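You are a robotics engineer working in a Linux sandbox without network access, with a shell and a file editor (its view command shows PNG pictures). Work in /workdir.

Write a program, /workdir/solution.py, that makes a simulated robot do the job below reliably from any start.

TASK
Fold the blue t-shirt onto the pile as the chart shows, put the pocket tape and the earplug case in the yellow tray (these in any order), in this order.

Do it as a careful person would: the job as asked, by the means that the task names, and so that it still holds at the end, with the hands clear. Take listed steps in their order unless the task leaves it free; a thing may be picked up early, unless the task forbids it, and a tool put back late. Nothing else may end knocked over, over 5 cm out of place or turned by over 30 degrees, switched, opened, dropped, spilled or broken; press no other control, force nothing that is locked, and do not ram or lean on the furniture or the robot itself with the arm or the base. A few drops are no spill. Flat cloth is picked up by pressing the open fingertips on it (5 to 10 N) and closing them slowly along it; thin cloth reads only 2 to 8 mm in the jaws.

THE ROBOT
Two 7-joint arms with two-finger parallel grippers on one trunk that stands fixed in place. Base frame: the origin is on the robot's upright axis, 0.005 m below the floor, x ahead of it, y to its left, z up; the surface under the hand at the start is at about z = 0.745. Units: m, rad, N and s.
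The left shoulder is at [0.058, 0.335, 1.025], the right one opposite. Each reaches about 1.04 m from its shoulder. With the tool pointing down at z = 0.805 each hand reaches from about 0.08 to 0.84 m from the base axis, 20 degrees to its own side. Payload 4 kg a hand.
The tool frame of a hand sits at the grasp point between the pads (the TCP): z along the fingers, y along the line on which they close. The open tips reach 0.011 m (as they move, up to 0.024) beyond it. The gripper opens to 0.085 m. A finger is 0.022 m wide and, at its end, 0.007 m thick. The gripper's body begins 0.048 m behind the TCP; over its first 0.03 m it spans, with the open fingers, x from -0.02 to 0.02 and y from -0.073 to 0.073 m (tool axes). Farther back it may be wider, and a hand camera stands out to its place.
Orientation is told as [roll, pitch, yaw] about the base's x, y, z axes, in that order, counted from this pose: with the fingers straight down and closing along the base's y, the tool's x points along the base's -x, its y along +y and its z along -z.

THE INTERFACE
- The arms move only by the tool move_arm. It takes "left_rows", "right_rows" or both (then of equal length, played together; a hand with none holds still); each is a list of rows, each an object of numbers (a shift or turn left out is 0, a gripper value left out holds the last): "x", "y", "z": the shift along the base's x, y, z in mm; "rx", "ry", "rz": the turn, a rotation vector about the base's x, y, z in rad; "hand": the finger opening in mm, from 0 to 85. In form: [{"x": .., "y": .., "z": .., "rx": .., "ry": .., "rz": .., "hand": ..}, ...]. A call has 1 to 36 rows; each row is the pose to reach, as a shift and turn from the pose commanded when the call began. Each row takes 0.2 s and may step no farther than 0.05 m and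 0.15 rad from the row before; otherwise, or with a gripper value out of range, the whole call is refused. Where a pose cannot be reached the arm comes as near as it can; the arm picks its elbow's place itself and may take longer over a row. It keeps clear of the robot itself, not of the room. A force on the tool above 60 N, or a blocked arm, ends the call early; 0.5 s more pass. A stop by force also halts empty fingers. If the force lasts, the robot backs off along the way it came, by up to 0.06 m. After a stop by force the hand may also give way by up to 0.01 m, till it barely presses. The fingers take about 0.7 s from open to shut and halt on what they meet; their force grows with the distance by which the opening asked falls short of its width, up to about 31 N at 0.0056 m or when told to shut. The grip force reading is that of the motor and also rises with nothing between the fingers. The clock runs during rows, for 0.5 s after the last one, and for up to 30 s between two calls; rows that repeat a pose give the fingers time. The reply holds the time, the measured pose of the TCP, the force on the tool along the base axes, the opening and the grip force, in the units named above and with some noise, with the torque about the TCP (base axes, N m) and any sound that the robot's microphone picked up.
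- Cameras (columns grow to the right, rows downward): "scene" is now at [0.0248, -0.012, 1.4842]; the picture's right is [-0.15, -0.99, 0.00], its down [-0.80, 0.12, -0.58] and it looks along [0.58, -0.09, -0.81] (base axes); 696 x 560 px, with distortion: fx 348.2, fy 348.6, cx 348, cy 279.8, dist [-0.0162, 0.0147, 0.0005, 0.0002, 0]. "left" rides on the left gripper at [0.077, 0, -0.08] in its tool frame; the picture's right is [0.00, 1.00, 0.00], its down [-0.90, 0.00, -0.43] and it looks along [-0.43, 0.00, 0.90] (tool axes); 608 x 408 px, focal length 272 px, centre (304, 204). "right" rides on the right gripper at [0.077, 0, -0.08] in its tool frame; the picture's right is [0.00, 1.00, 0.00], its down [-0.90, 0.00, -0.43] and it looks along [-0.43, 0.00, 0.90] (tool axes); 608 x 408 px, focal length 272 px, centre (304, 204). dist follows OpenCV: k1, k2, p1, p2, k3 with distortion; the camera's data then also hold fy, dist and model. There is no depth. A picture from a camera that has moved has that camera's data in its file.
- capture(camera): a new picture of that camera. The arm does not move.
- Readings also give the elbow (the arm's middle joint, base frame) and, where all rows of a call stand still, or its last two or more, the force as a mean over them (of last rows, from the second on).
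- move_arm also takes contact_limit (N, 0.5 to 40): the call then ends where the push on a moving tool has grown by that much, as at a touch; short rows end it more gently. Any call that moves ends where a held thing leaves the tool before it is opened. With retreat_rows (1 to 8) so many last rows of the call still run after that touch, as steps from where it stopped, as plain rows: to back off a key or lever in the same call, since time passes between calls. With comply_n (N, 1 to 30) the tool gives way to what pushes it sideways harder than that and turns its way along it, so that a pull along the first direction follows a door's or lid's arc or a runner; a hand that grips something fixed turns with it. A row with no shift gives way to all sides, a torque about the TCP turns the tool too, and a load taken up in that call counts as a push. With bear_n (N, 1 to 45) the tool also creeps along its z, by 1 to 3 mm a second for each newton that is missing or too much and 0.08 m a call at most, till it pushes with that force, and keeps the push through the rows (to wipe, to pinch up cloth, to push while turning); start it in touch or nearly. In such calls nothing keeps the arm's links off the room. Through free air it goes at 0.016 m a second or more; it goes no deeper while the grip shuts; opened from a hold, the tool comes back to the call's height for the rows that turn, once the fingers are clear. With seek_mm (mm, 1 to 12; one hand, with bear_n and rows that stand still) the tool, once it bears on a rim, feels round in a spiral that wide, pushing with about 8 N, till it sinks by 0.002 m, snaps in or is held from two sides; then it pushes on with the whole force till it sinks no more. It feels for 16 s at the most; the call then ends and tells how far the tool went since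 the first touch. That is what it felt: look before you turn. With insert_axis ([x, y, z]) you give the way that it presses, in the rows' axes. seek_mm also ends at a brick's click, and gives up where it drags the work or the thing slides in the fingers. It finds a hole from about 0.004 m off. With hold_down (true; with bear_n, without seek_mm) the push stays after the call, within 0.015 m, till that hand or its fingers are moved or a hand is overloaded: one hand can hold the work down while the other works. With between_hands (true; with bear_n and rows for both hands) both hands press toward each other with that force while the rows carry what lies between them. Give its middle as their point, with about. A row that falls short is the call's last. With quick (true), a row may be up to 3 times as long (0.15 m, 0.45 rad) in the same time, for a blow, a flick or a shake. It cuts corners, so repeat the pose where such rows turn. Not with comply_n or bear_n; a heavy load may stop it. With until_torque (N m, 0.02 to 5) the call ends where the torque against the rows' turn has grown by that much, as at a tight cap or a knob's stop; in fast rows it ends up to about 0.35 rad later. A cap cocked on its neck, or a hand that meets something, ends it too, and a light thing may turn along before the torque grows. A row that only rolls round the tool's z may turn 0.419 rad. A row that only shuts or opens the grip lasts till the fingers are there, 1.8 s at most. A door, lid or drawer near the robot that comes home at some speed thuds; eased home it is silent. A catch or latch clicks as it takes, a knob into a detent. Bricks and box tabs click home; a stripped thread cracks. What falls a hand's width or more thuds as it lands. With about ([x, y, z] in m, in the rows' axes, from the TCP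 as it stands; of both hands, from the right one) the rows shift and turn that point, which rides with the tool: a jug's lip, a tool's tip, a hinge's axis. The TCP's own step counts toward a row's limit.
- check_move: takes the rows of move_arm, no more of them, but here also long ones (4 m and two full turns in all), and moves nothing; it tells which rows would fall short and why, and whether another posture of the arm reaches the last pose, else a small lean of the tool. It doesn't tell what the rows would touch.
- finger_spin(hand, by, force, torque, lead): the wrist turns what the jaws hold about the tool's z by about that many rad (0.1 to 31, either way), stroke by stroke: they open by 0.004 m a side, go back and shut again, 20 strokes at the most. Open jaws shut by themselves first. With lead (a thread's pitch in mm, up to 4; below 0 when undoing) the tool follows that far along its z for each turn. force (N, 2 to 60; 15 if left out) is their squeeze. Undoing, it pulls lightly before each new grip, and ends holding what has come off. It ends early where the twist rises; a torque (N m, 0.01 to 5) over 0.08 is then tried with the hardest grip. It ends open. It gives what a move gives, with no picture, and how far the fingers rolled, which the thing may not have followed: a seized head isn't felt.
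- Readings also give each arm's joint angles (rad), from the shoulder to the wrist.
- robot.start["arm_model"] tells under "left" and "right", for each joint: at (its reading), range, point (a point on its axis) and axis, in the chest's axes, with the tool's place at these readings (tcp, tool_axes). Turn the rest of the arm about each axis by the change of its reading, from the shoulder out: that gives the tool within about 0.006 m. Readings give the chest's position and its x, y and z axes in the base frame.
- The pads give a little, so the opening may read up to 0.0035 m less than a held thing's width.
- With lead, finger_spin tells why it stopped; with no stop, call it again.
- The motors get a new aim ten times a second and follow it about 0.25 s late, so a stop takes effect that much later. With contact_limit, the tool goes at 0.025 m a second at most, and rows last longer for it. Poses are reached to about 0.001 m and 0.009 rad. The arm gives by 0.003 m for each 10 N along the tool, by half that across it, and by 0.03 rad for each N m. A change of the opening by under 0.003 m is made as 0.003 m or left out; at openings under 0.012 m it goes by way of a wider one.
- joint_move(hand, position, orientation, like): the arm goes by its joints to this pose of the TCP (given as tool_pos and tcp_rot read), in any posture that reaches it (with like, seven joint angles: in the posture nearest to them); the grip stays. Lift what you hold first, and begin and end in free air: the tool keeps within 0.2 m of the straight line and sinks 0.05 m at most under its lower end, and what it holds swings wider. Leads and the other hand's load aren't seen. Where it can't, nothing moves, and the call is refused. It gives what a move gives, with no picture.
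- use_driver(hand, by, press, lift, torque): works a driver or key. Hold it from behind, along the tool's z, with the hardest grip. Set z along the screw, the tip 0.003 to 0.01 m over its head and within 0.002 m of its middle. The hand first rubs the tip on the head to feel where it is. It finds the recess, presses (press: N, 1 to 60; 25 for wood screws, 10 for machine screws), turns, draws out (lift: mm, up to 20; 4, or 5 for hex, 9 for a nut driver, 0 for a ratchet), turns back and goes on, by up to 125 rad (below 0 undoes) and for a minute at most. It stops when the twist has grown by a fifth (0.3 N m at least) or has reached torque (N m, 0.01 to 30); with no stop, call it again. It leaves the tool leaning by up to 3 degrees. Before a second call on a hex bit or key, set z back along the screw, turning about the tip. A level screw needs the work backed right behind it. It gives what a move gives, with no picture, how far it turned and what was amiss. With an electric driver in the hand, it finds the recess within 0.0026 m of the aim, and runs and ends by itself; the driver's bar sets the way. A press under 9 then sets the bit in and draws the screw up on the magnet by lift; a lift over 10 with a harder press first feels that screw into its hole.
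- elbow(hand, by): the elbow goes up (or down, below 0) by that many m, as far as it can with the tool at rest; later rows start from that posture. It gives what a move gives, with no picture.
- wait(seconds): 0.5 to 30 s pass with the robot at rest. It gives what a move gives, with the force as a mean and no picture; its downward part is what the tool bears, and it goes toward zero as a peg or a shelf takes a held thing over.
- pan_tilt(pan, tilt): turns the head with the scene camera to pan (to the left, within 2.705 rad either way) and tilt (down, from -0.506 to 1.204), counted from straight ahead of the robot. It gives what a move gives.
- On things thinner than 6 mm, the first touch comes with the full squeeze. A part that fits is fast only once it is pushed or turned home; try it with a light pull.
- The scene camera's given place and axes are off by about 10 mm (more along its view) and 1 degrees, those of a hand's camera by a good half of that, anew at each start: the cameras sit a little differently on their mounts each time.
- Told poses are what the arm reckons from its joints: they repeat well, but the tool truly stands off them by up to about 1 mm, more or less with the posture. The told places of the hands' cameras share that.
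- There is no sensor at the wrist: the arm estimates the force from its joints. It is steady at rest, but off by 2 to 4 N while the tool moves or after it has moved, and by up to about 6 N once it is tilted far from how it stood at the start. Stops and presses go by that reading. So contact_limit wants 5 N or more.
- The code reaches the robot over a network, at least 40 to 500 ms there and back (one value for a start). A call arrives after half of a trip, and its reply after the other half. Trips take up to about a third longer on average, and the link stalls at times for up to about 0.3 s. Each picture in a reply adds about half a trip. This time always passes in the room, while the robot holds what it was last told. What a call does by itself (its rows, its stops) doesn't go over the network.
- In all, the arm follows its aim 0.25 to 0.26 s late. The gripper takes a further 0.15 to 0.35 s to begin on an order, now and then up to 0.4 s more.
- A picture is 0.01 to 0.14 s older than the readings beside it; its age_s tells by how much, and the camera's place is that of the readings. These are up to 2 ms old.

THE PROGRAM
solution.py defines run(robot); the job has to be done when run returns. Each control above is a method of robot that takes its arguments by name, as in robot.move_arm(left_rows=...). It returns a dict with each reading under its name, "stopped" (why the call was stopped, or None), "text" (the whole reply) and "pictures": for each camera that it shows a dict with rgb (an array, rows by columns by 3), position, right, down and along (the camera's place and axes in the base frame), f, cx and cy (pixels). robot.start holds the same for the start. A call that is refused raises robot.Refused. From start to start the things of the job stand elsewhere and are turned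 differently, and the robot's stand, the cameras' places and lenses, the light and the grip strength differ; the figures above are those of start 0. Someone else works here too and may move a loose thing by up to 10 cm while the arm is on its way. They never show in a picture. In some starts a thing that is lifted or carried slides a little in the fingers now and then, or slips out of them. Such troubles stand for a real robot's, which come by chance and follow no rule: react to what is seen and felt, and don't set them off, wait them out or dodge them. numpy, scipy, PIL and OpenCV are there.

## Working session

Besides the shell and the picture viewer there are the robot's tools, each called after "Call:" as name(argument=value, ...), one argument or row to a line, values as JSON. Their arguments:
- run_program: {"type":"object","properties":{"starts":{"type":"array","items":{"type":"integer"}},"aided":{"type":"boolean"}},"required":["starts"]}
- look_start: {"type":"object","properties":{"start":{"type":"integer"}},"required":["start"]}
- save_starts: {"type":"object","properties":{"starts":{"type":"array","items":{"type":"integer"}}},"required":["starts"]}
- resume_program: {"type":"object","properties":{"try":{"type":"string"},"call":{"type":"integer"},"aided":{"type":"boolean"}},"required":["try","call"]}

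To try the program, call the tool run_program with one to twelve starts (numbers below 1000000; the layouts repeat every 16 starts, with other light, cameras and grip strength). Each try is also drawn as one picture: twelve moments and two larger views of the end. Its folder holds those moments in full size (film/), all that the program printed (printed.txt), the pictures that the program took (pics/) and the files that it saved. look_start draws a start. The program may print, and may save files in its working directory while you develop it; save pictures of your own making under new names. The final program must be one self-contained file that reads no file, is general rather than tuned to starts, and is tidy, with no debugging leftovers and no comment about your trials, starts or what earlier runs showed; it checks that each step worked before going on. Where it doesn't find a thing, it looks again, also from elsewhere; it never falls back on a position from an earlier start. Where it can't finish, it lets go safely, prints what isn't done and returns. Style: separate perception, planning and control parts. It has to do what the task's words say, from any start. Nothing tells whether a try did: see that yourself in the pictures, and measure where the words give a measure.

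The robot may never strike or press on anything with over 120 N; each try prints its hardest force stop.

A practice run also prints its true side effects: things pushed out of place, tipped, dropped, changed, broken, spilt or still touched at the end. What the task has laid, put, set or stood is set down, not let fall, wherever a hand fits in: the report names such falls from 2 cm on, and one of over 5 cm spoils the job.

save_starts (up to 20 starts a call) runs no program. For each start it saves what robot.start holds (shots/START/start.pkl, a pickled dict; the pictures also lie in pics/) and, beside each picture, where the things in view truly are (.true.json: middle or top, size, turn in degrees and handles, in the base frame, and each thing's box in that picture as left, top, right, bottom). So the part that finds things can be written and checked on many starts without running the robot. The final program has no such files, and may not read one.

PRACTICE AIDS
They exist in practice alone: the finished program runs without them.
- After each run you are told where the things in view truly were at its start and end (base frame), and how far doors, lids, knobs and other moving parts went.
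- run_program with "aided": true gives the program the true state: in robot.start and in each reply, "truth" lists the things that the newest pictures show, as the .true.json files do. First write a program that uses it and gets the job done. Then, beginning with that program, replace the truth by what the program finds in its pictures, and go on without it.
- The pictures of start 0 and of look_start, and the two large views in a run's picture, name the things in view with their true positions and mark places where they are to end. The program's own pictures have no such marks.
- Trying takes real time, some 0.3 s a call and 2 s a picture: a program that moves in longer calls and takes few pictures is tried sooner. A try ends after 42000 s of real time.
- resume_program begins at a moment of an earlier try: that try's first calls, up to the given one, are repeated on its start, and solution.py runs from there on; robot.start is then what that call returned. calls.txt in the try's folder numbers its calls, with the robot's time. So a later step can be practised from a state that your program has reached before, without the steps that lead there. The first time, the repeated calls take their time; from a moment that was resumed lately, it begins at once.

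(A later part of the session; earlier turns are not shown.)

View /tmp/a.png

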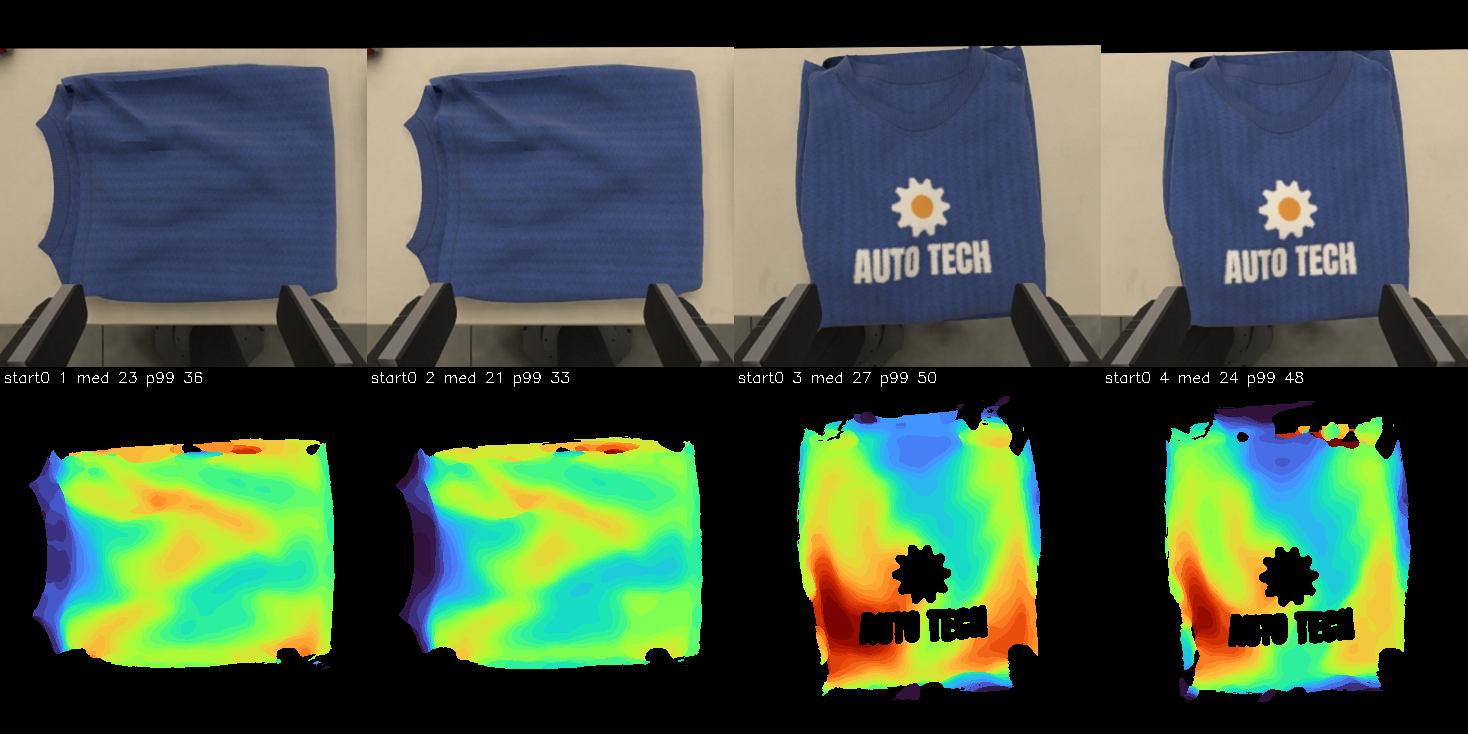

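```bash
cd /workdir && wc -l src/*.py dev/*.py && cat src/a_head.py src/b_perception.py
```

```text
   57 src/a_head.py
  285 src/b_perception.py
  257 src/c_planning.py
  127 src/d_control.py
  333 src/e_job.py
   64 dev/base.py
    9 dev/build.py
   37 dev/clear.py
   15 dev/common.py
   22 dev/e1.py
   32 dev/e2.py
   15 dev/e3.py
   11 dev/h_film.py
   24 dev/h_grip.py
   27 dev/h_x.py
   24 dev/kin.py
   44 dev/lib.py
   19 dev/mont.py
    8 dev/sub.py
   24 dev/vis.py
   59 dev/wrap.py
 1493 total
"""Fold a t-shirt onto its pile, then put the pocket tape and the earplug case in the tray."""
from dataclasses import dataclass, replace

import cv2
import numpy as np
from scipy import ndimage
from scipy.optimize import least_squares, minimize
from scipy.spatial.transform import Rotation

HANDS = ("left", "right")
UP = np.array([0.0, 0.0, 1.0])


class Unfinished(Exception):
    """A step did not work and cannot be made good."""


def vec(*values):
    return np.array(values, float)


def unit(v):
    return np.asarray(v, float) / np.linalg.norm(v)


def toward(angle):
    """The level unit vector at this bearing."""
    return vec(np.cos(angle), np.sin(angle))


def bearing(v):
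    return float(np.arctan2(v[1], v[0]))


def left_of(v):
    return vec(-v[1], v[0])


def wrap(angle, period=2 * np.pi):
    return (angle + period / 2) % period - period / 2


def at_height(xy, z):
    """Level points, one or many, with a height added."""
    xy = np.asarray(xy, float)[..., :2]
    return np.concatenate([xy, np.full(xy.shape[:-1] + (1,), z)], axis=-1)


def turn(rotvec):
    return Rotation.from_rotvec(rotvec).as_matrix()


def turn_between(first, second):
    """The rotation vector that takes one orientation to another."""
    return Rotation.from_matrix(second @ first.T).as_rotvec()


# ======================================================================================
# Perception: from pictures to outlines and places in the base frame
# ======================================================================================

CAMERA_IN_TOOL = vec(0.077, 0.0, -0.08)
CAMERA_AXES_IN_TOOL = np.array([[0, 1, 0], [-0.9021, 0, -0.4316], [-0.4316, 0, 0.9021]])


@dataclass
class Mount:
    """How a hand camera sits off its told place, and the pixels of the open fingertips."""
    shift: np.ndarray
    roll: float
    tips: np.ndarray


def find_mount(picture):
    """Calibrates a hand camera on the edges of the wide open fingertips in its picture."""
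    face, inner, outer, tip = 0.010, 0.0425, 0.0505, 0.0097
    ends = [((face, inner + 0.001, tip), (face, outer - 0.001, tip)),
            ((face - 0.001, inner, tip), (face - 0.013, inner, tip)),
            ((face, outer, tip - 0.001), (face, outer, tip - 0.010))]
    edges = np.array([[np.linspace(a, b, 12) * vec(1, side, 1) for a, b in ends] for side in (-1, 1)])

    def pixels(points, error=np.zeros(4)):
        ray = (points - CAMERA_IN_TOOL - error[:3]) @ CAMERA_AXES_IN_TOOL.T @ turn(UP * error[3])
        return ray[..., :2] / ray[..., 2:] * picture["f"] + vec(picture["cx"], picture["cy"]) - 0.5

    image = cv2.GaussianBlur(np.log(picture["rgb"].astype(np.float32) + 12), (0, 0), 1.0)
    slope_x, slope_y = cv2.Sobel(image, -1, 1, 0), cv2.Sobel(image, -1, 0, 1)
    search, zoom, shifts = 45, 4, []
    for finger in pixels(edges):
        score = 0
        for edge in finger:
            normal = left_of(unit(edge[-1] - edge[0]))
            slope = (slope_x * normal[0] + slope_y * normal[1]).astype(np.float32)
            patches = [cv2.getRectSubPix(slope, (2 * search + 1,) * 2, p.tolist()) for p in edge]
            score = score + np.log(np.linalg.norm(np.mean(patches, axis=0), axis=-1) + 0.05)
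        score = cv2.resize(score, None, fx=zoom, fy=zoom, interpolation=cv2.INTER_CUBIC)
        row, column = np.unravel_index(score.argmax(), score.shape)
        shifts.append((vec(column, row) + 0.5) / zoom - 0.5 - search)
    middles = edges.mean(axis=(1, 2))
    error = least_squares(lambda e: (pixels(middles, e) - pixels(middles) - shifts).ravel(), np.zeros(4)).x
    return Mount(error[:3], error[3], pixels(edges[:, 0, 0], error))


class View:
    """One picture with the geometry of its camera."""

    def __init__(self, picture, mount=None):
        self.rgb = cv2.GaussianBlur(picture["rgb"].astype(np.float32), (0, 0), 0.6)
        self.place = vec(*picture["position"])
        self.axes = np.array([picture["right"], picture["down"], picture["along"]], float)
        self.focal = vec(picture["f"], picture.get("fy", picture["f"]))
        self.centre = vec(picture["cx"], picture["cy"]) - 0.5
        self.distortion = picture.get("dist", np.zeros(5))
        self.mount = mount
        if mount:
            self.place = self.place + self.axes.T @ CAMERA_AXES_IN_TOOL @ mount.shift
            self.axes = turn(UP * mount.roll).T @ self.axes

    def colours(self, points):
        """The colours at a grid of points, and which of the points are in sight."""
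        ray = (points - self.place) @ self.axes.T
        depth = np.maximum(ray[..., 2], 0.01)
        x, y = np.clip(ray[..., 0] / depth, -2, 2), np.clip(ray[..., 1] / depth, -2, 2)
        k1, k2, p1, p2, k3 = self.distortion
        r2 = x * x + y * y
        gain = 1 + r2 * (k1 + r2 * (k2 + r2 * k3))
        u = (x * gain + 2 * p1 * x * y + p2 * (r2 + 2 * x * x)) * self.focal[0] + self.centre[0]
        v = (y * gain + 2 * p2 * x * y + p1 * (r2 + 2 * y * y)) * self.focal[1] + self.centre[1]
        rows, columns = self.rgb.shape[:2]
        seen = (ray[..., 2] > 0.01) & (u > 0) & (u < columns - 1) & (v > 0) & (v < rows - 1)
        if self.mount:
            (u1, v1), (u2, v2) = self.mount.tips
            seen &= (v < min(v1, v2) - 6) | ((u > u1 + 15) & (u < u2 - 15))
        return cv2.remap(self.rgb, u.astype(np.float32), v.astype(np.float32), cv2.INTER_LINEAR), seen


def excess(first, second):
    return (first - second) / (first + second + 12)


def is_blue(r, g, b):
    return (excess(b, r) > 0.17) & (excess(b, g) > 0.07)


def is_red(r, g, b):
    return (excess(r, g) > 0.27) & (excess(g, b) < 0.25)


def is_green(r, g, b):
    return (excess(g, r) > 0.17) & (excess(g, b) > 0.07)


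def is_yellow(r, g, b):
    return (excess(g, b) > 0.25) & (excess(r, g) > -0.03)


def find_outlines(views, colour, height, middle, radius, cell):
    """Outlines of the patches of a colour on a level plane, largest first.

    Each cell of the plane is taken from the view that sees it most steeply."""
    steps = np.arange(-radius, radius, cell)
    grid = at_height(np.stack(np.meshgrid(steps, steps), axis=-1) + middle, height)
    mask, best = np.zeros(grid.shape[:2], bool), np.zeros(grid.shape[:2])
    for view in views:
        rgb, seen = view.colours(grid)
        steepness = seen * (view.place[2] - height) / np.linalg.norm(grid - view.place, axis=-1)
        mask = np.where(steepness > best, colour(*np.moveaxis(rgb, -1, 0)), mask)
        best = np.maximum(best, steepness)
    mask = cv2.medianBlur(mask.astype(np.uint8), 3)
    contours = cv2.findContours(mask, cv2.RETR_EXTERNAL, cv2.CHAIN_APPROX_NONE)[0]
    return sorted((c[:, 0] * cell - radius + middle for c in contours if len(c) > 8), key=area, reverse=True)


def area(outline):
    return cv2.contourArea(outline.astype(np.float32))


def centroid(outline):
    moments = cv2.moments((outline * 1000).astype(np.float32))
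    return vec(moments["m10"], moments["m01"]) / moments["m00"] / 1000


def distance_to(outline, point):
    """How far a point lies outside an outline; below zero inside."""
    return -cv2.pointPolygonTest(outline.astype(np.float32), point.tolist(), True)


def hull(*point_sets):
    return cv2.convexHull(np.vstack(point_sets).astype(np.float32))[:, 0].astype(float)


def farthest(outline, direction):
    """The point where an outline reaches farthest in a direction."""
    reach = outline @ unit(direction)
    return outline[reach > reach.max() - 0.001].mean(axis=0)


def square_directions(outline):
    """The four directions along which most of an outline runs."""
    cell = np.median(np.abs(np.diff(outline, axis=0)).max(axis=1))
    chords = np.roll(outline, int(0.08 / cell), axis=0) - outline
    angles = np.arctan2(chords[:, 1], chords[:, 0])
    trials = np.arange(0, np.pi / 2, 0.002)
    votes = np.exp(-0.5 * (wrap(angles - trials[:, None], np.pi / 2) / 0.05) ** 2).sum(axis=1)
    return [toward(trials[votes.argmax()] + k * np.pi / 2) for k in range(4)]


class Garment:
    """The outline of a flat or folded shirt; `up` points to its collar, `right` across it."""

    def __init__(self, outline, collar_side=None):
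        self.outline = outline
        directions = square_directions(outline)
        if collar_side is None:
            self.up = -max(directions, key=self.straight_length)
        else:
            self.up = max(directions, key=lambda d: d @ collar_side)
        self.right = -left_of(self.up)
        along = outline @ self.up
        self.top = along.max()
        self.bottom = np.median(along[along < along.min() + 0.03])
        self.length = self.top - self.bottom
        self.sides = self.sides_between(self.bottom + 0.03, self.bottom + 0.28)
        self.width = self.sides[1] - self.sides[0]

    def straight_length(self, direction):
        """How much of the outline lies along its very end in this direction."""
        reach = self.outline @ direction
        return np.mean(reach > np.percentile(reach, 99) - 0.008)

    def sides_between(self, low, high):
        """Where the two side edges run in a stretch of the length."""
        along, across = self.outline @ self.up, self.outline @ self.right
        bands = [across[np.abs(along - at) < 0.005] for at in np.arange(low, high, 0.01)]
        return np.median([(band.min(), band.max()) for band in bands if len(band)], axis=0)

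    def point(self, along, across):
        return self.up * along + self.right * across

    def top_at(self, across):
        return (self.outline[np.abs(self.outline @ self.right - across) < 0.004] @ self.up).max()

    def neck(self):
        """Where across the shirt the middle between the two points of the collar lies."""
        points = [farthest(self.outline, self.up + side * 0.25 * self.right) for side in (-1, 1)]
        return np.mean(points, axis=0) @ self.right

    def middle(self):
        return self.point((self.top + self.bottom) / 2, self.sides.mean())

    def bottom_middle(self):
        return self.point(self.bottom, self.sides.mean())


@dataclass
class Box:
    """The footprint of a rigid thing; `along` is the direction of its longer side."""
    middle: np.ndarray
    along: np.ndarray
    length: float
    width: float

    def corners(self):
        a, b = self.along * self.length / 2, left_of(self.along) * self.width / 2
        return self.middle + np.array([a + b, a - b, -a - b, b - a])


def box_around(outline):
    middle, (a, b), degrees = cv2.minAreaRect((outline * 1000).astype(np.float32))
    along = toward(np.radians(degrees if a > b else degrees + 90))
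    return Box(vec(*middle) / 1000, along, max(a, b) / 1000, min(a, b) / 1000)


@dataclass(frozen=True)
class Thing:
    name: str
    colour: object
    length: float
    width: float
    height: float
    outline_height: float


TAPE = Thing("pocket tape", is_red, 0.055, 0.050, 0.026, 0.017)
CASE = Thing("earplug case", is_green, 0.046, 0.034, 0.020, 0.013)
TRAY = Thing("yellow tray", is_yellow, 0.160, 0.130, 0.030, 0.030)
TRAY_WALL, TRAY_FLOOR = 0.005, 0.004


def find_thing(view, thing, ground, middle, radius, tolerance=0.25):
    """The footprint of the patch that has a thing's colour and about its size, or None."""
    outlines = find_outlines([view], thing.colour, ground + thing.outline_height, middle, radius, radius / 250)
    for box in map(box_around, outlines):
        if max(abs(box.length / thing.length - 1), abs(box.width / thing.width - 1)) < tolerance:
            return box
    return None


def find_table_edge(view, height, start, outward, span=0.09, search=0.35):
    """The point where the bright top ends, going outward from a point on it."""
    steps, offsets = np.arange(0, search, 0.002), np.linspace(-span, span, 40)
    drops = []
    for skew in np.arange(-0.15, 0.15, 0.01):
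        line = offsets[:, None] * (left_of(outward) + skew * outward)
        rgb, seen = view.colours(at_height(start + steps[:, None, None] * outward + line, height))
        slope = ndimage.gaussian_filter1d(np.log(rgb[..., 0] + 10), 1.5, axis=0, order=1)
        drops.append(np.percentile(-slope * ndimage.minimum_filter1d(seen, 13, axis=0), 25, axis=1))
    drops = np.max(drops, axis=0)
    if drops.max() < 0.03:
        return None
    first = np.argmax(drops > max(0.03, 0.3 * drops.max()))
    return start + outward * steps[first + drops[first:first + 6].argmax()]


@dataclass
class Table:
    """The near left corner of the top, and the directions away from the robot and to its left."""
    corner: np.ndarray
    away: np.ndarray
    left: np.ndarray

    def from_front(self, points):
        return (points - self.corner) @ self.away

    def from_left(self, points):
        return (self.corner - points) @ self.left

    def point(self, from_front, from_left):
        return self.corner + self.away * from_front - self.left * from_left


def find_table(left_view, right_view, height, shirt):
    """The table from two views above its front edge, or None."""
    fronts = [find_table_edge(view, height, shirt.point(view.place[:2] @ shirt.up, shirt.sides[0] - 0.03), -shirt.right)
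              for view in (left_view, right_view)]
    side = find_table_edge(left_view, height, shirt.point(shirt.top + 0.05, shirt.sides[0] + 0.1), shirt.up, 0.15)
    if any(edge is None for edge in (*fronts, side)):
        return None
    left = unit(fronts[0] - fronts[1])
    return Table(fronts[0] + left * ((side - fronts[0]) @ left), -left_of(left), left)
```

```bash
cd /workdir && cat src/c_planning.py src/d_control.py
```

```text
# ======================================================================================
# Planning: grips, paths and free places, from geometry alone
# ======================================================================================

OPEN = 0.085
TIP_BEYOND_TCP = 0.024
FINGER_WIDTH, FINGER_THICKNESS = 0.022, 0.007
PLY = 0.004
EDGE_GAP = 0.008


def tip_shortening(opening):
    """The fingers swing, so open tips reach less far than shut ones."""
    return float(np.interp(opening, [0.0, 0.02, 0.04, 0.06, 0.075, OPEN], [0.0, 0.0006, 0.0025, 0.006, 0.0097, 0.013]))


@dataclass(frozen=True)
class Pose:
    """A hand by the point between its shut fingertips and the bearing of its camera side.

    The fingers close across the heading. They point down, swung toward the heading by
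    `lean` and to the left of it by `tilt`."""
    tip: np.ndarray
    heading: float
    opening: float = OPEN
    lean: float = 0.0
    tilt: float = 0.0

    def axes(self):
        swing = Rotation.from_euler("ZXY", [self.heading, self.tilt, -self.lean])
        return swing.as_matrix() @ np.diag([1.0, -1.0, -1.0])

    def moved(self, by=(0.0, 0.0), up=0.0, **changes):
        return replace(self, tip=self.tip + at_height(by, up), **changes)

    def blend(self, other, share):
        def mix(name):
            return getattr(self, name) + (getattr(other, name) - getattr(self, name)) * share
        return Pose(mix("tip"), mix("heading"), other.opening, mix("lean"), mix("tilt"))


class Reach:
    """What one arm can reach: its wrist stays between two spheres about the shoulder."""

    def __init__(self, model, chest):
        joints = np.array(model["point"]) + chest
        self.shoulder = at_height(joints[0], joints[1][2])
        self.upper_arm, self.forearm = np.linalg.norm(joints[[3, 5]] - joints[[1, 3]], axis=1)
        self.hand_length = np.linalg.norm(model["tcp"] + chest - joints[5]) + TIP_BEYOND_TCP
        self.longest = self.upper_arm + self.forearm - 0.018
        self.shortest = np.linalg.norm(vec(self.upper_arm, 0) + self.forearm * toward(model["range"][3][1])) + 0.022

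    def bearing_of(self, point):
        return bearing(point[:2] - self.shoulder[:2])

    def span(self, tip, axes):
        """From the shoulder to the wrist."""
        return tip - axes[:, 2] * self.hand_length - self.shoulder

    def holds(self, tip, axes):
        return self.shortest <= np.linalg.norm(self.span(tip, axes)) <= self.longest

    def leaning(self, pose, most=1.0):
        """The pose with the least lean that is within reach, or None."""
        poses = (replace(pose, lean=lean) for lean in sorted(np.arange(-0.3, most, 0.02), key=abs))
        return next((p for p in poses if self.holds(p.tip, p.axes())), None)

    def tool_frame(self, pose):
        """TCP and axes of a pose; the fingers swing in or out as far as the reach demands."""
        axes = pose.axes()
        hinge = unit(np.cross(axes[:, 2], pose.tip - self.shoulder))
        nudge = turn(hinge * 0.004 * np.sign(np.linalg.norm(self.span(pose.tip, axes)) - self.shortest))
        for _ in range(300):
            if self.holds(pose.tip, axes):
                break
            axes = nudge @ axes
        return pose.tip - axes[:, 2] * TIP_BEYOND_TCP, axes

    def resting(self, pose, height):
        """The pose raised or lowered so that its lowest fingertip corner is at this height."""
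        x, y, z = np.abs(self.tool_frame(pose)[1][2])
        below = x * FINGER_WIDTH / 2 + y * (pose.opening / 2 + FINGER_THICKNESS) - z * tip_shortening(pose.opening)
        return replace(pose, tip=at_height(pose.tip, height + below))

    def posture(self, pose, swivel):
        """Joint angles for a pose, with the elbow swung outward from straight up by `swivel`."""
        side, axes = -np.sign(self.shoulder[1]), self.tool_frame(pose)[1]
        span = self.span(pose.tip, axes)
        cosine = (span @ span - self.upper_arm ** 2 - self.forearm ** 2) / (2 * self.upper_arm * self.forearm)
        bend = np.arccos(np.clip(cosine, -1, 1))
        hinge = turn(unit(span) * side * swivel) @ unit(np.cross(UP, span))
        upper = turn(-hinge * bearing(vec(self.upper_arm, 0) + self.forearm * toward(bend))) @ unit(span)
        shoulder = np.column_stack([np.cross(hinge, upper), hinge, upper])
        wrist = (turn(hinge * bend) @ shoulder).T @ axes @ turn(UP * np.pi)
        first, last = Rotation.from_matrix([shoulder, wrist]).as_euler("ZYZ")
        return vec(*first, bend, *last) * vec(side, 1, -side, 1, -side, 1, -side)

    def heading_along(self, point, direction):
        """Of the two headings along a line, the one that faces away from the shoulder."""
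        return self.bearing_of(point) + wrap(bearing(direction) - self.bearing_of(point), np.pi)


def viewing_pose(camera, heading=0.0, lean=0.2):
    """The pose that puts the hand camera here; at this lean it sees all round what is below it."""
    pose = Pose(np.zeros(3), heading, lean=lean)
    return replace(pose, tip=camera + pose.axes() @ (UP * TIP_BEYOND_TCP - CAMERA_IN_TOOL))


@dataclass(frozen=True)
class Bite:
    """A grip on the cloth's edge next to a corner.

    One finger stands on the cloth at `anchor`; the other comes from beyond the edge, from
    the side `outward`, and turns a strip of width `depth` up between the pads."""
    corner: np.ndarray
    corner_points: np.ndarray
    outward: np.ndarray
    depth: float
    plies: int
    anchor: np.ndarray = None

    def fitted(self, outline, within=0.07):
        """This bite placed on an outline, or None if the corner is not there."""
        near = outline[np.linalg.norm(outline - self.corner, axis=1) < within]
        if len(near) < 20:
            return None
        corner, sideways = farthest(near, self.corner_points), left_of(self.outward)
        out, side = (near - corner) @ self.outward, (near - corner) @ sideways
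        span = np.clip(side[out > -self.depth], -0.04, 0.04)
        middle = (span.min() + span.max()) / 2
        edge = out[np.abs(side - middle) < 0.012].max()
        return replace(self, corner=corner, anchor=corner + sideways * middle + self.outward * (edge - self.depth))

    def open_pose(self, reach, ground):
        opening = self.depth + EDGE_GAP
        middle = self.anchor + self.outward * opening / 2
        heading = reach.heading_along(middle, left_of(self.outward))
        tilt = np.sign(left_of(toward(heading)) @ -self.outward) * (0.002 + 0.002 * self.plies) / (opening + FINGER_THICKNESS)
        pose = reach.leaning(Pose(at_height(middle, ground + self.plies * PLY), heading, opening, tilt=tilt))
        return pose and reach.resting(pose.moved(toward(heading) * 0.009 * np.sin(pose.lean)), ground + 0.002)


def choose_bite(reach, outline, corner, corner_points, outward, ground, plies, depth=0.024):
    """A bite as square to the fold as the reach allows: turned round the corner, the hand can lean."""
    options = []
    for swing in np.radians(np.arange(-60, 61, 5)):
        direction = toward(bearing(outward) + swing)
        if direction @ unit(corner_points) > 0.65:
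            bite = Bite(corner, unit(corner_points), direction, depth, plies).fitted(outline)
            pose = bite and bite.open_pose(reach, ground)
            if pose:
                options.append((swing ** 2 + 12 * pose.lean ** 2, bite))
    if not options:
        raise Unfinished("a corner of the shirt is out of reach")
    return min(options, key=lambda option: option[0])[1]


def mirrored(vector, normal):
    return vector - 2 * (vector @ normal) * normal


def arch(angle, roundness):
    """A point on an arch of unit size, between a gable (roundness 1) and a half circle (2)."""
    c, s = np.cos(angle), abs(np.sin(angle))
    return vec(c, s) / (abs(c) ** roundness + s ** roundness) ** (1 / roundness)


def fold_path(start, outward, target, normal, roundness, count=16):
    """Carries a gripped edge over the crease; the hand turns so that the edge lands mirrored."""
    half = (target - start.tip)[:2] / 2
    swing = wrap(bearing(-mirrored(outward, normal)) - bearing(outward))
    path = []
    for share in np.linspace(0, 1, count + 1)[1:]:
        back, high = arch(np.pi * share, roundness)
        rise = high * (np.linalg.norm(half) - 0.004) + share * (target[2] - start.tip[2])
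        path.append(start.moved(half * (1 - back), rise, heading=start.heading + swing * share,
                                tilt=start.tilt * (1 - share)))
    return path


def smoothing_path(reach, start, outward, bite, height):
    """Lets go, and strokes the strip that stood between the pads flat with the inner finger."""
    opened = start.moved(outward * 0.005, opening=bite.plies * PLY + 0.012)
    low = reach.resting(replace(opened, tilt=0.0), height)
    return [replace(start, opening=opened.opening), opened, low.moved(outward * 0.008),
            low.moved(outward * (bite.depth + 0.004)), low.moved(outward * (bite.depth + 0.008), 0.012),
            low.moved(outward * (bite.depth + 0.008), 0.05)]


def turn_over_paths(starts, bundle, pile, pile_top):
    """Lifts the folded shirt by its open end, turns it and lays it print up on the pile, crease first."""
    first = bundle.point(np.mean([pose.tip[:2] @ bundle.up for pose in starts.values()]), bundle.sides.mean())
    ground = np.mean([pose.tip[2] for pose in starts.values()])
    hanging = first @ bundle.up - bundle.bottom
    landing = pile.bottom_middle() + pile.up * (pile.length - bundle.length) / 2
    swing = wrap(bearing(-pile.up) - bearing(bundle.up))
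    high = pile_top + hanging + 0.03
    stations = [(first - bundle.up * 0.2 * hanging, ground + 0.4 * hanging, 0.0, 0.0),
                (first - bundle.up * 0.5 * hanging, ground + 0.85 * hanging, 0.1, -0.2),
                (first - bundle.up * 0.8 * hanging, high, 0.4, 0.0),
                (landing, high, 1.0, 0.35)]
    for angle in np.linspace(np.pi / 2, 0, 11):
        laid, up = arch(angle, 1.3)
        stations.append((landing + pile.up * laid * hanging, pile_top + 0.018 + up * (hanging - 0.018), 1.0, 0.35 * up))
    paths = {}
    for hand, start in starts.items():
        offset = at_height(start.tip[:2] - first, 0) @ at_height(bundle.right, 0) * at_height(bundle.right, 0)
        side = np.sign(left_of(toward(start.heading)) @ -bundle.up)
        paths[hand] = [replace(start, tip=at_height(middle, z) + turn(UP * swing * share) @ offset,
                               heading=start.heading + swing * share, tilt=side * tilt)
                       for middle, z, share, tilt in stations]
    return paths


def gap_between(first, second):
    """The least distance between two convex footprints; below zero if they overlap."""
    edges = np.vstack([np.roll(shape, 1, axis=0) - shape for shape in (first, second)])
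    normals = np.array([left_of(unit(edge)) for edge in edges]).T
    a, b = first @ normals, second @ normals
    return max((a.min(axis=0) - b.max(axis=0)).max(), (b.min(axis=0) - a.max(axis=0)).max())


def finger_room(box, closing):
    """The footprint of the open fingers round a small thing."""
    return Box(box.middle, closing, np.ptp(box.corners() @ closing) + 0.055, 0.028).corners()


def choose_closing(box, obstacles):
    """The line to close on: across the thing's width, unless the other way is clearly freer."""
    def room(closing):
        return min([0.012] + [gap_between(finger_room(box, closing), o) for o in obstacles])
    across = left_of(box.along)
    return box.along if room(box.along) > room(across) + 0.002 else across


def sliding_route(box, target, table, obstacles):
    """The way to slide a thing, straight or with one bend, that keeps best clear of the others."""
    back = max(table.from_front(box.middle), table.from_front(target))
    routes = [[target]] + [[table.point(back, left), target] for left in np.arange(0.1, 0.3, 0.01)]

    def room(route):
        shapes = [box.corners() + place - box.middle for place in [box.middle] + route]
        return min([0.025] + [gap_between(hull(a, b), o) for a, b in zip(shapes, shapes[1:]) for o in obstacles])
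    return max(routes, key=room)


def parking_place(box, closing, table, from_front, obstacles):
    """A free spot for a small thing on a line across the table, as near its left edge as can be."""
    along = table.away if abs(box.along @ closing) > 0.7 else table.left
    spots = [replace(box, middle=table.point(from_front, left), along=along) for left in np.arange(0.04, 0.13, 0.003)]

    def room(spot):
        shape = hull(spot.corners(), finger_room(spot, table.away))
        return min([0.008] + [gap_between(shape, o) for o in obstacles])
    return max(spots, key=room)


# ======================================================================================
# Control: moving the hands, touching and looking
# ======================================================================================

POINTING_DOWN = np.diag([-1.0, 1.0, -1.0])
ROWS_PER_CALL = 36
SWIVEL = 0.6


class Arms:
    """Drives the robot through poses and keeps its latest readings."""

    def __init__(self, robot):
        self.robot = robot
        self.reading = start = robot.start
        self.reach = {h: Reach(start["arm_model"][h], vec(*start["chest position"])) for h in HANDS}
        self.mount = {h: find_mount(start["pictures"][h]) for h in HANDS}
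        self.pose = {h: Pose(self.tip(h), bearing(self.frame(h)[1][:, 0])) for h in HANDS}

    def frame(self, hand):
        axes = Rotation.from_euler("xyz", self.reading[hand + "_tcp_rot"]).as_matrix() @ POINTING_DOWN
        return vec(*self.reading[hand + "_tool_pos"]), axes

    def tip(self, hand):
        tcp, axes = self.frame(hand)
        return tcp + axes[:, 2] * TIP_BEYOND_TCP

    def width(self, hand):
        return self.reading[hand + "_width"]

    def view(self, camera):
        return View(self.robot.capture(camera=camera)["pictures"][camera], self.mount.get(camera))

    def swing_to(self, hand, pose, swivel=SWIVEL):
        """Goes by the joints to a pose in free air; tells whether there was a way."""
        reach = self.reach[hand]
        tcp, axes = reach.tool_frame(pose)
        angles = Rotation.from_matrix(axes @ POINTING_DOWN).as_euler("xyz")
        try:
            self.reading = self.robot.joint_move(hand=hand, position=tcp.tolist(), orientation=angles.tolist(),
                                                 like=reach.posture(pose, swivel).tolist())
        except self.robot.Refused:
            return False
        self.pose[hand] = replace(pose, tip=self.tip(hand), opening=self.pose[hand].opening)
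        return not self.reading["stopped"]

    def posture_error(self, hand, swivel):
        wanted = self.reach[hand].posture(self.pose[hand], swivel)
        return np.abs(wanted - self.reading[hand + "_joint angles"]).max()

    def follow(self, paths, step=0.045, **options):
        """Moves hands together through their poses; tells whether they got to the end."""
        rows = self.subdivided(paths, step)
        for first in range(0, len(rows), ROWS_PER_CALL):
            part = rows[first:first + ROWS_PER_CALL]
            shifts = {hand + "_rows": [self.row(hand, poses[hand]) for poses in part] for hand in paths}
            self.reading = self.robot.move_arm(**shifts, **options)
            arrived = not self.reading["stopped"]
            for hand in paths:
                tip = self.tip(hand)
                arrived &= np.linalg.norm(part[-1][hand].tip - tip) < (0.02 if "bear_n" in options else 0.008)
                nearest = min(reversed(part), key=lambda poses: np.linalg.norm(poses[hand].tip - tip))
                self.pose[hand] = replace((part[-1] if arrived else nearest)[hand], tip=tip)
            if not arrived:
                return False
        return True

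    def subdivided(self, paths, step):
        """The paths cut into rows that neither step nor turn too far."""
        rows, last = [], {hand: self.pose[hand] for hand in paths}
        for goals in zip(*paths.values()):
            goals = {hand: self.unwound(hand, last[hand], goal) for hand, goal in zip(paths, goals)}
            count = 1
            while True:
                part = [{h: last[h].blend(goals[h], k / count) for h in paths} for k in range(count + 1)]
                stride = max(self.stride(h, [poses[h] for poses in part], step) for h in paths)
                if stride <= 1:
                    break
                count = max(count + 1, int(count * stride))
            rows, last = rows + part[1:], goals
        return rows

    def unwound(self, hand, last, goal):
        """The goal with its heading counted on from the last one, not passing the wrist's stop."""
        swing = wrap(goal.heading - last.heading)
        if abs(swing) > 1.2:
            before, after = (self.reach[hand].bearing_of(pose.tip) for pose in (last, goal))
            swing = after + wrap(goal.heading - after) - before - wrap(last.heading - before)
        return replace(goal, heading=last.heading + swing)

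    def stride(self, hand, poses, step):
        frames = [self.reach[hand].tool_frame(pose) for pose in poses]
        return max(max(np.linalg.norm(b[0] - a[0]) / step, np.linalg.norm(turn_between(a[1], b[1])) / 0.125)
                   for a, b in zip(frames, frames[1:]))

    def row(self, hand, pose):
        (tcp, axes), (goal, goal_axes) = self.frame(hand), self.reach[hand].tool_frame(pose)
        values = [*(goal - tcp) * 1000, *turn_between(axes, goal_axes), pose.opening * 1000]
        return dict(zip(("x", "y", "z", "rx", "ry", "rz", "hand"), map(float, values)))

    def move(self, paths, step=0.045, **options):
        if not self.follow(paths, step, **options):
            raise Unfinished(f"a move fell short ({self.reading['stopped'] or 'out of reach'})")

    def travel(self, goals, clear, swivel=SWIVEL):
        """Takes empty hands to their goals, with the fingertips above `clear` and the elbows outward."""
        def raised(pose):
            return pose.moved(up=max(0.0, clear - pose.tip[2]))
        arrived = self.follow({h: [raised(self.pose[h]), raised(goal)] for h, goal in goals.items()})
        astray = [h for h in goals if not arrived or self.posture_error(h, swivel) > 0.6]
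        for _ in range(2):
            astray = [h for h in astray if not self.swing_to(h, raised(goals[h]), swivel)]
        if not arrived or any(goal.tip[2] < clear for goal in goals.values()):
            self.move({hand: [raised(goal), goal] for hand, goal in goals.items()})

    def feel_down(self, hand, most):
        """Lowers a hand till it touches; gives the height of its tips, or None with no touch."""
        self.follow({hand: [self.pose[hand].moved(up=-most)]}, step=0.004, contact_limit=6)
        return self.tip(hand)[2] if self.reading["stopped"] else None

    def press(self, hands, force):
        self.move({hand: [self.pose[hand]] * 3 for hand in hands}, bear_n=force)

    def set_opening(self, hand, opening):
        self.follow({hand: [replace(self.pose[hand], opening=opening)] * 2})
```

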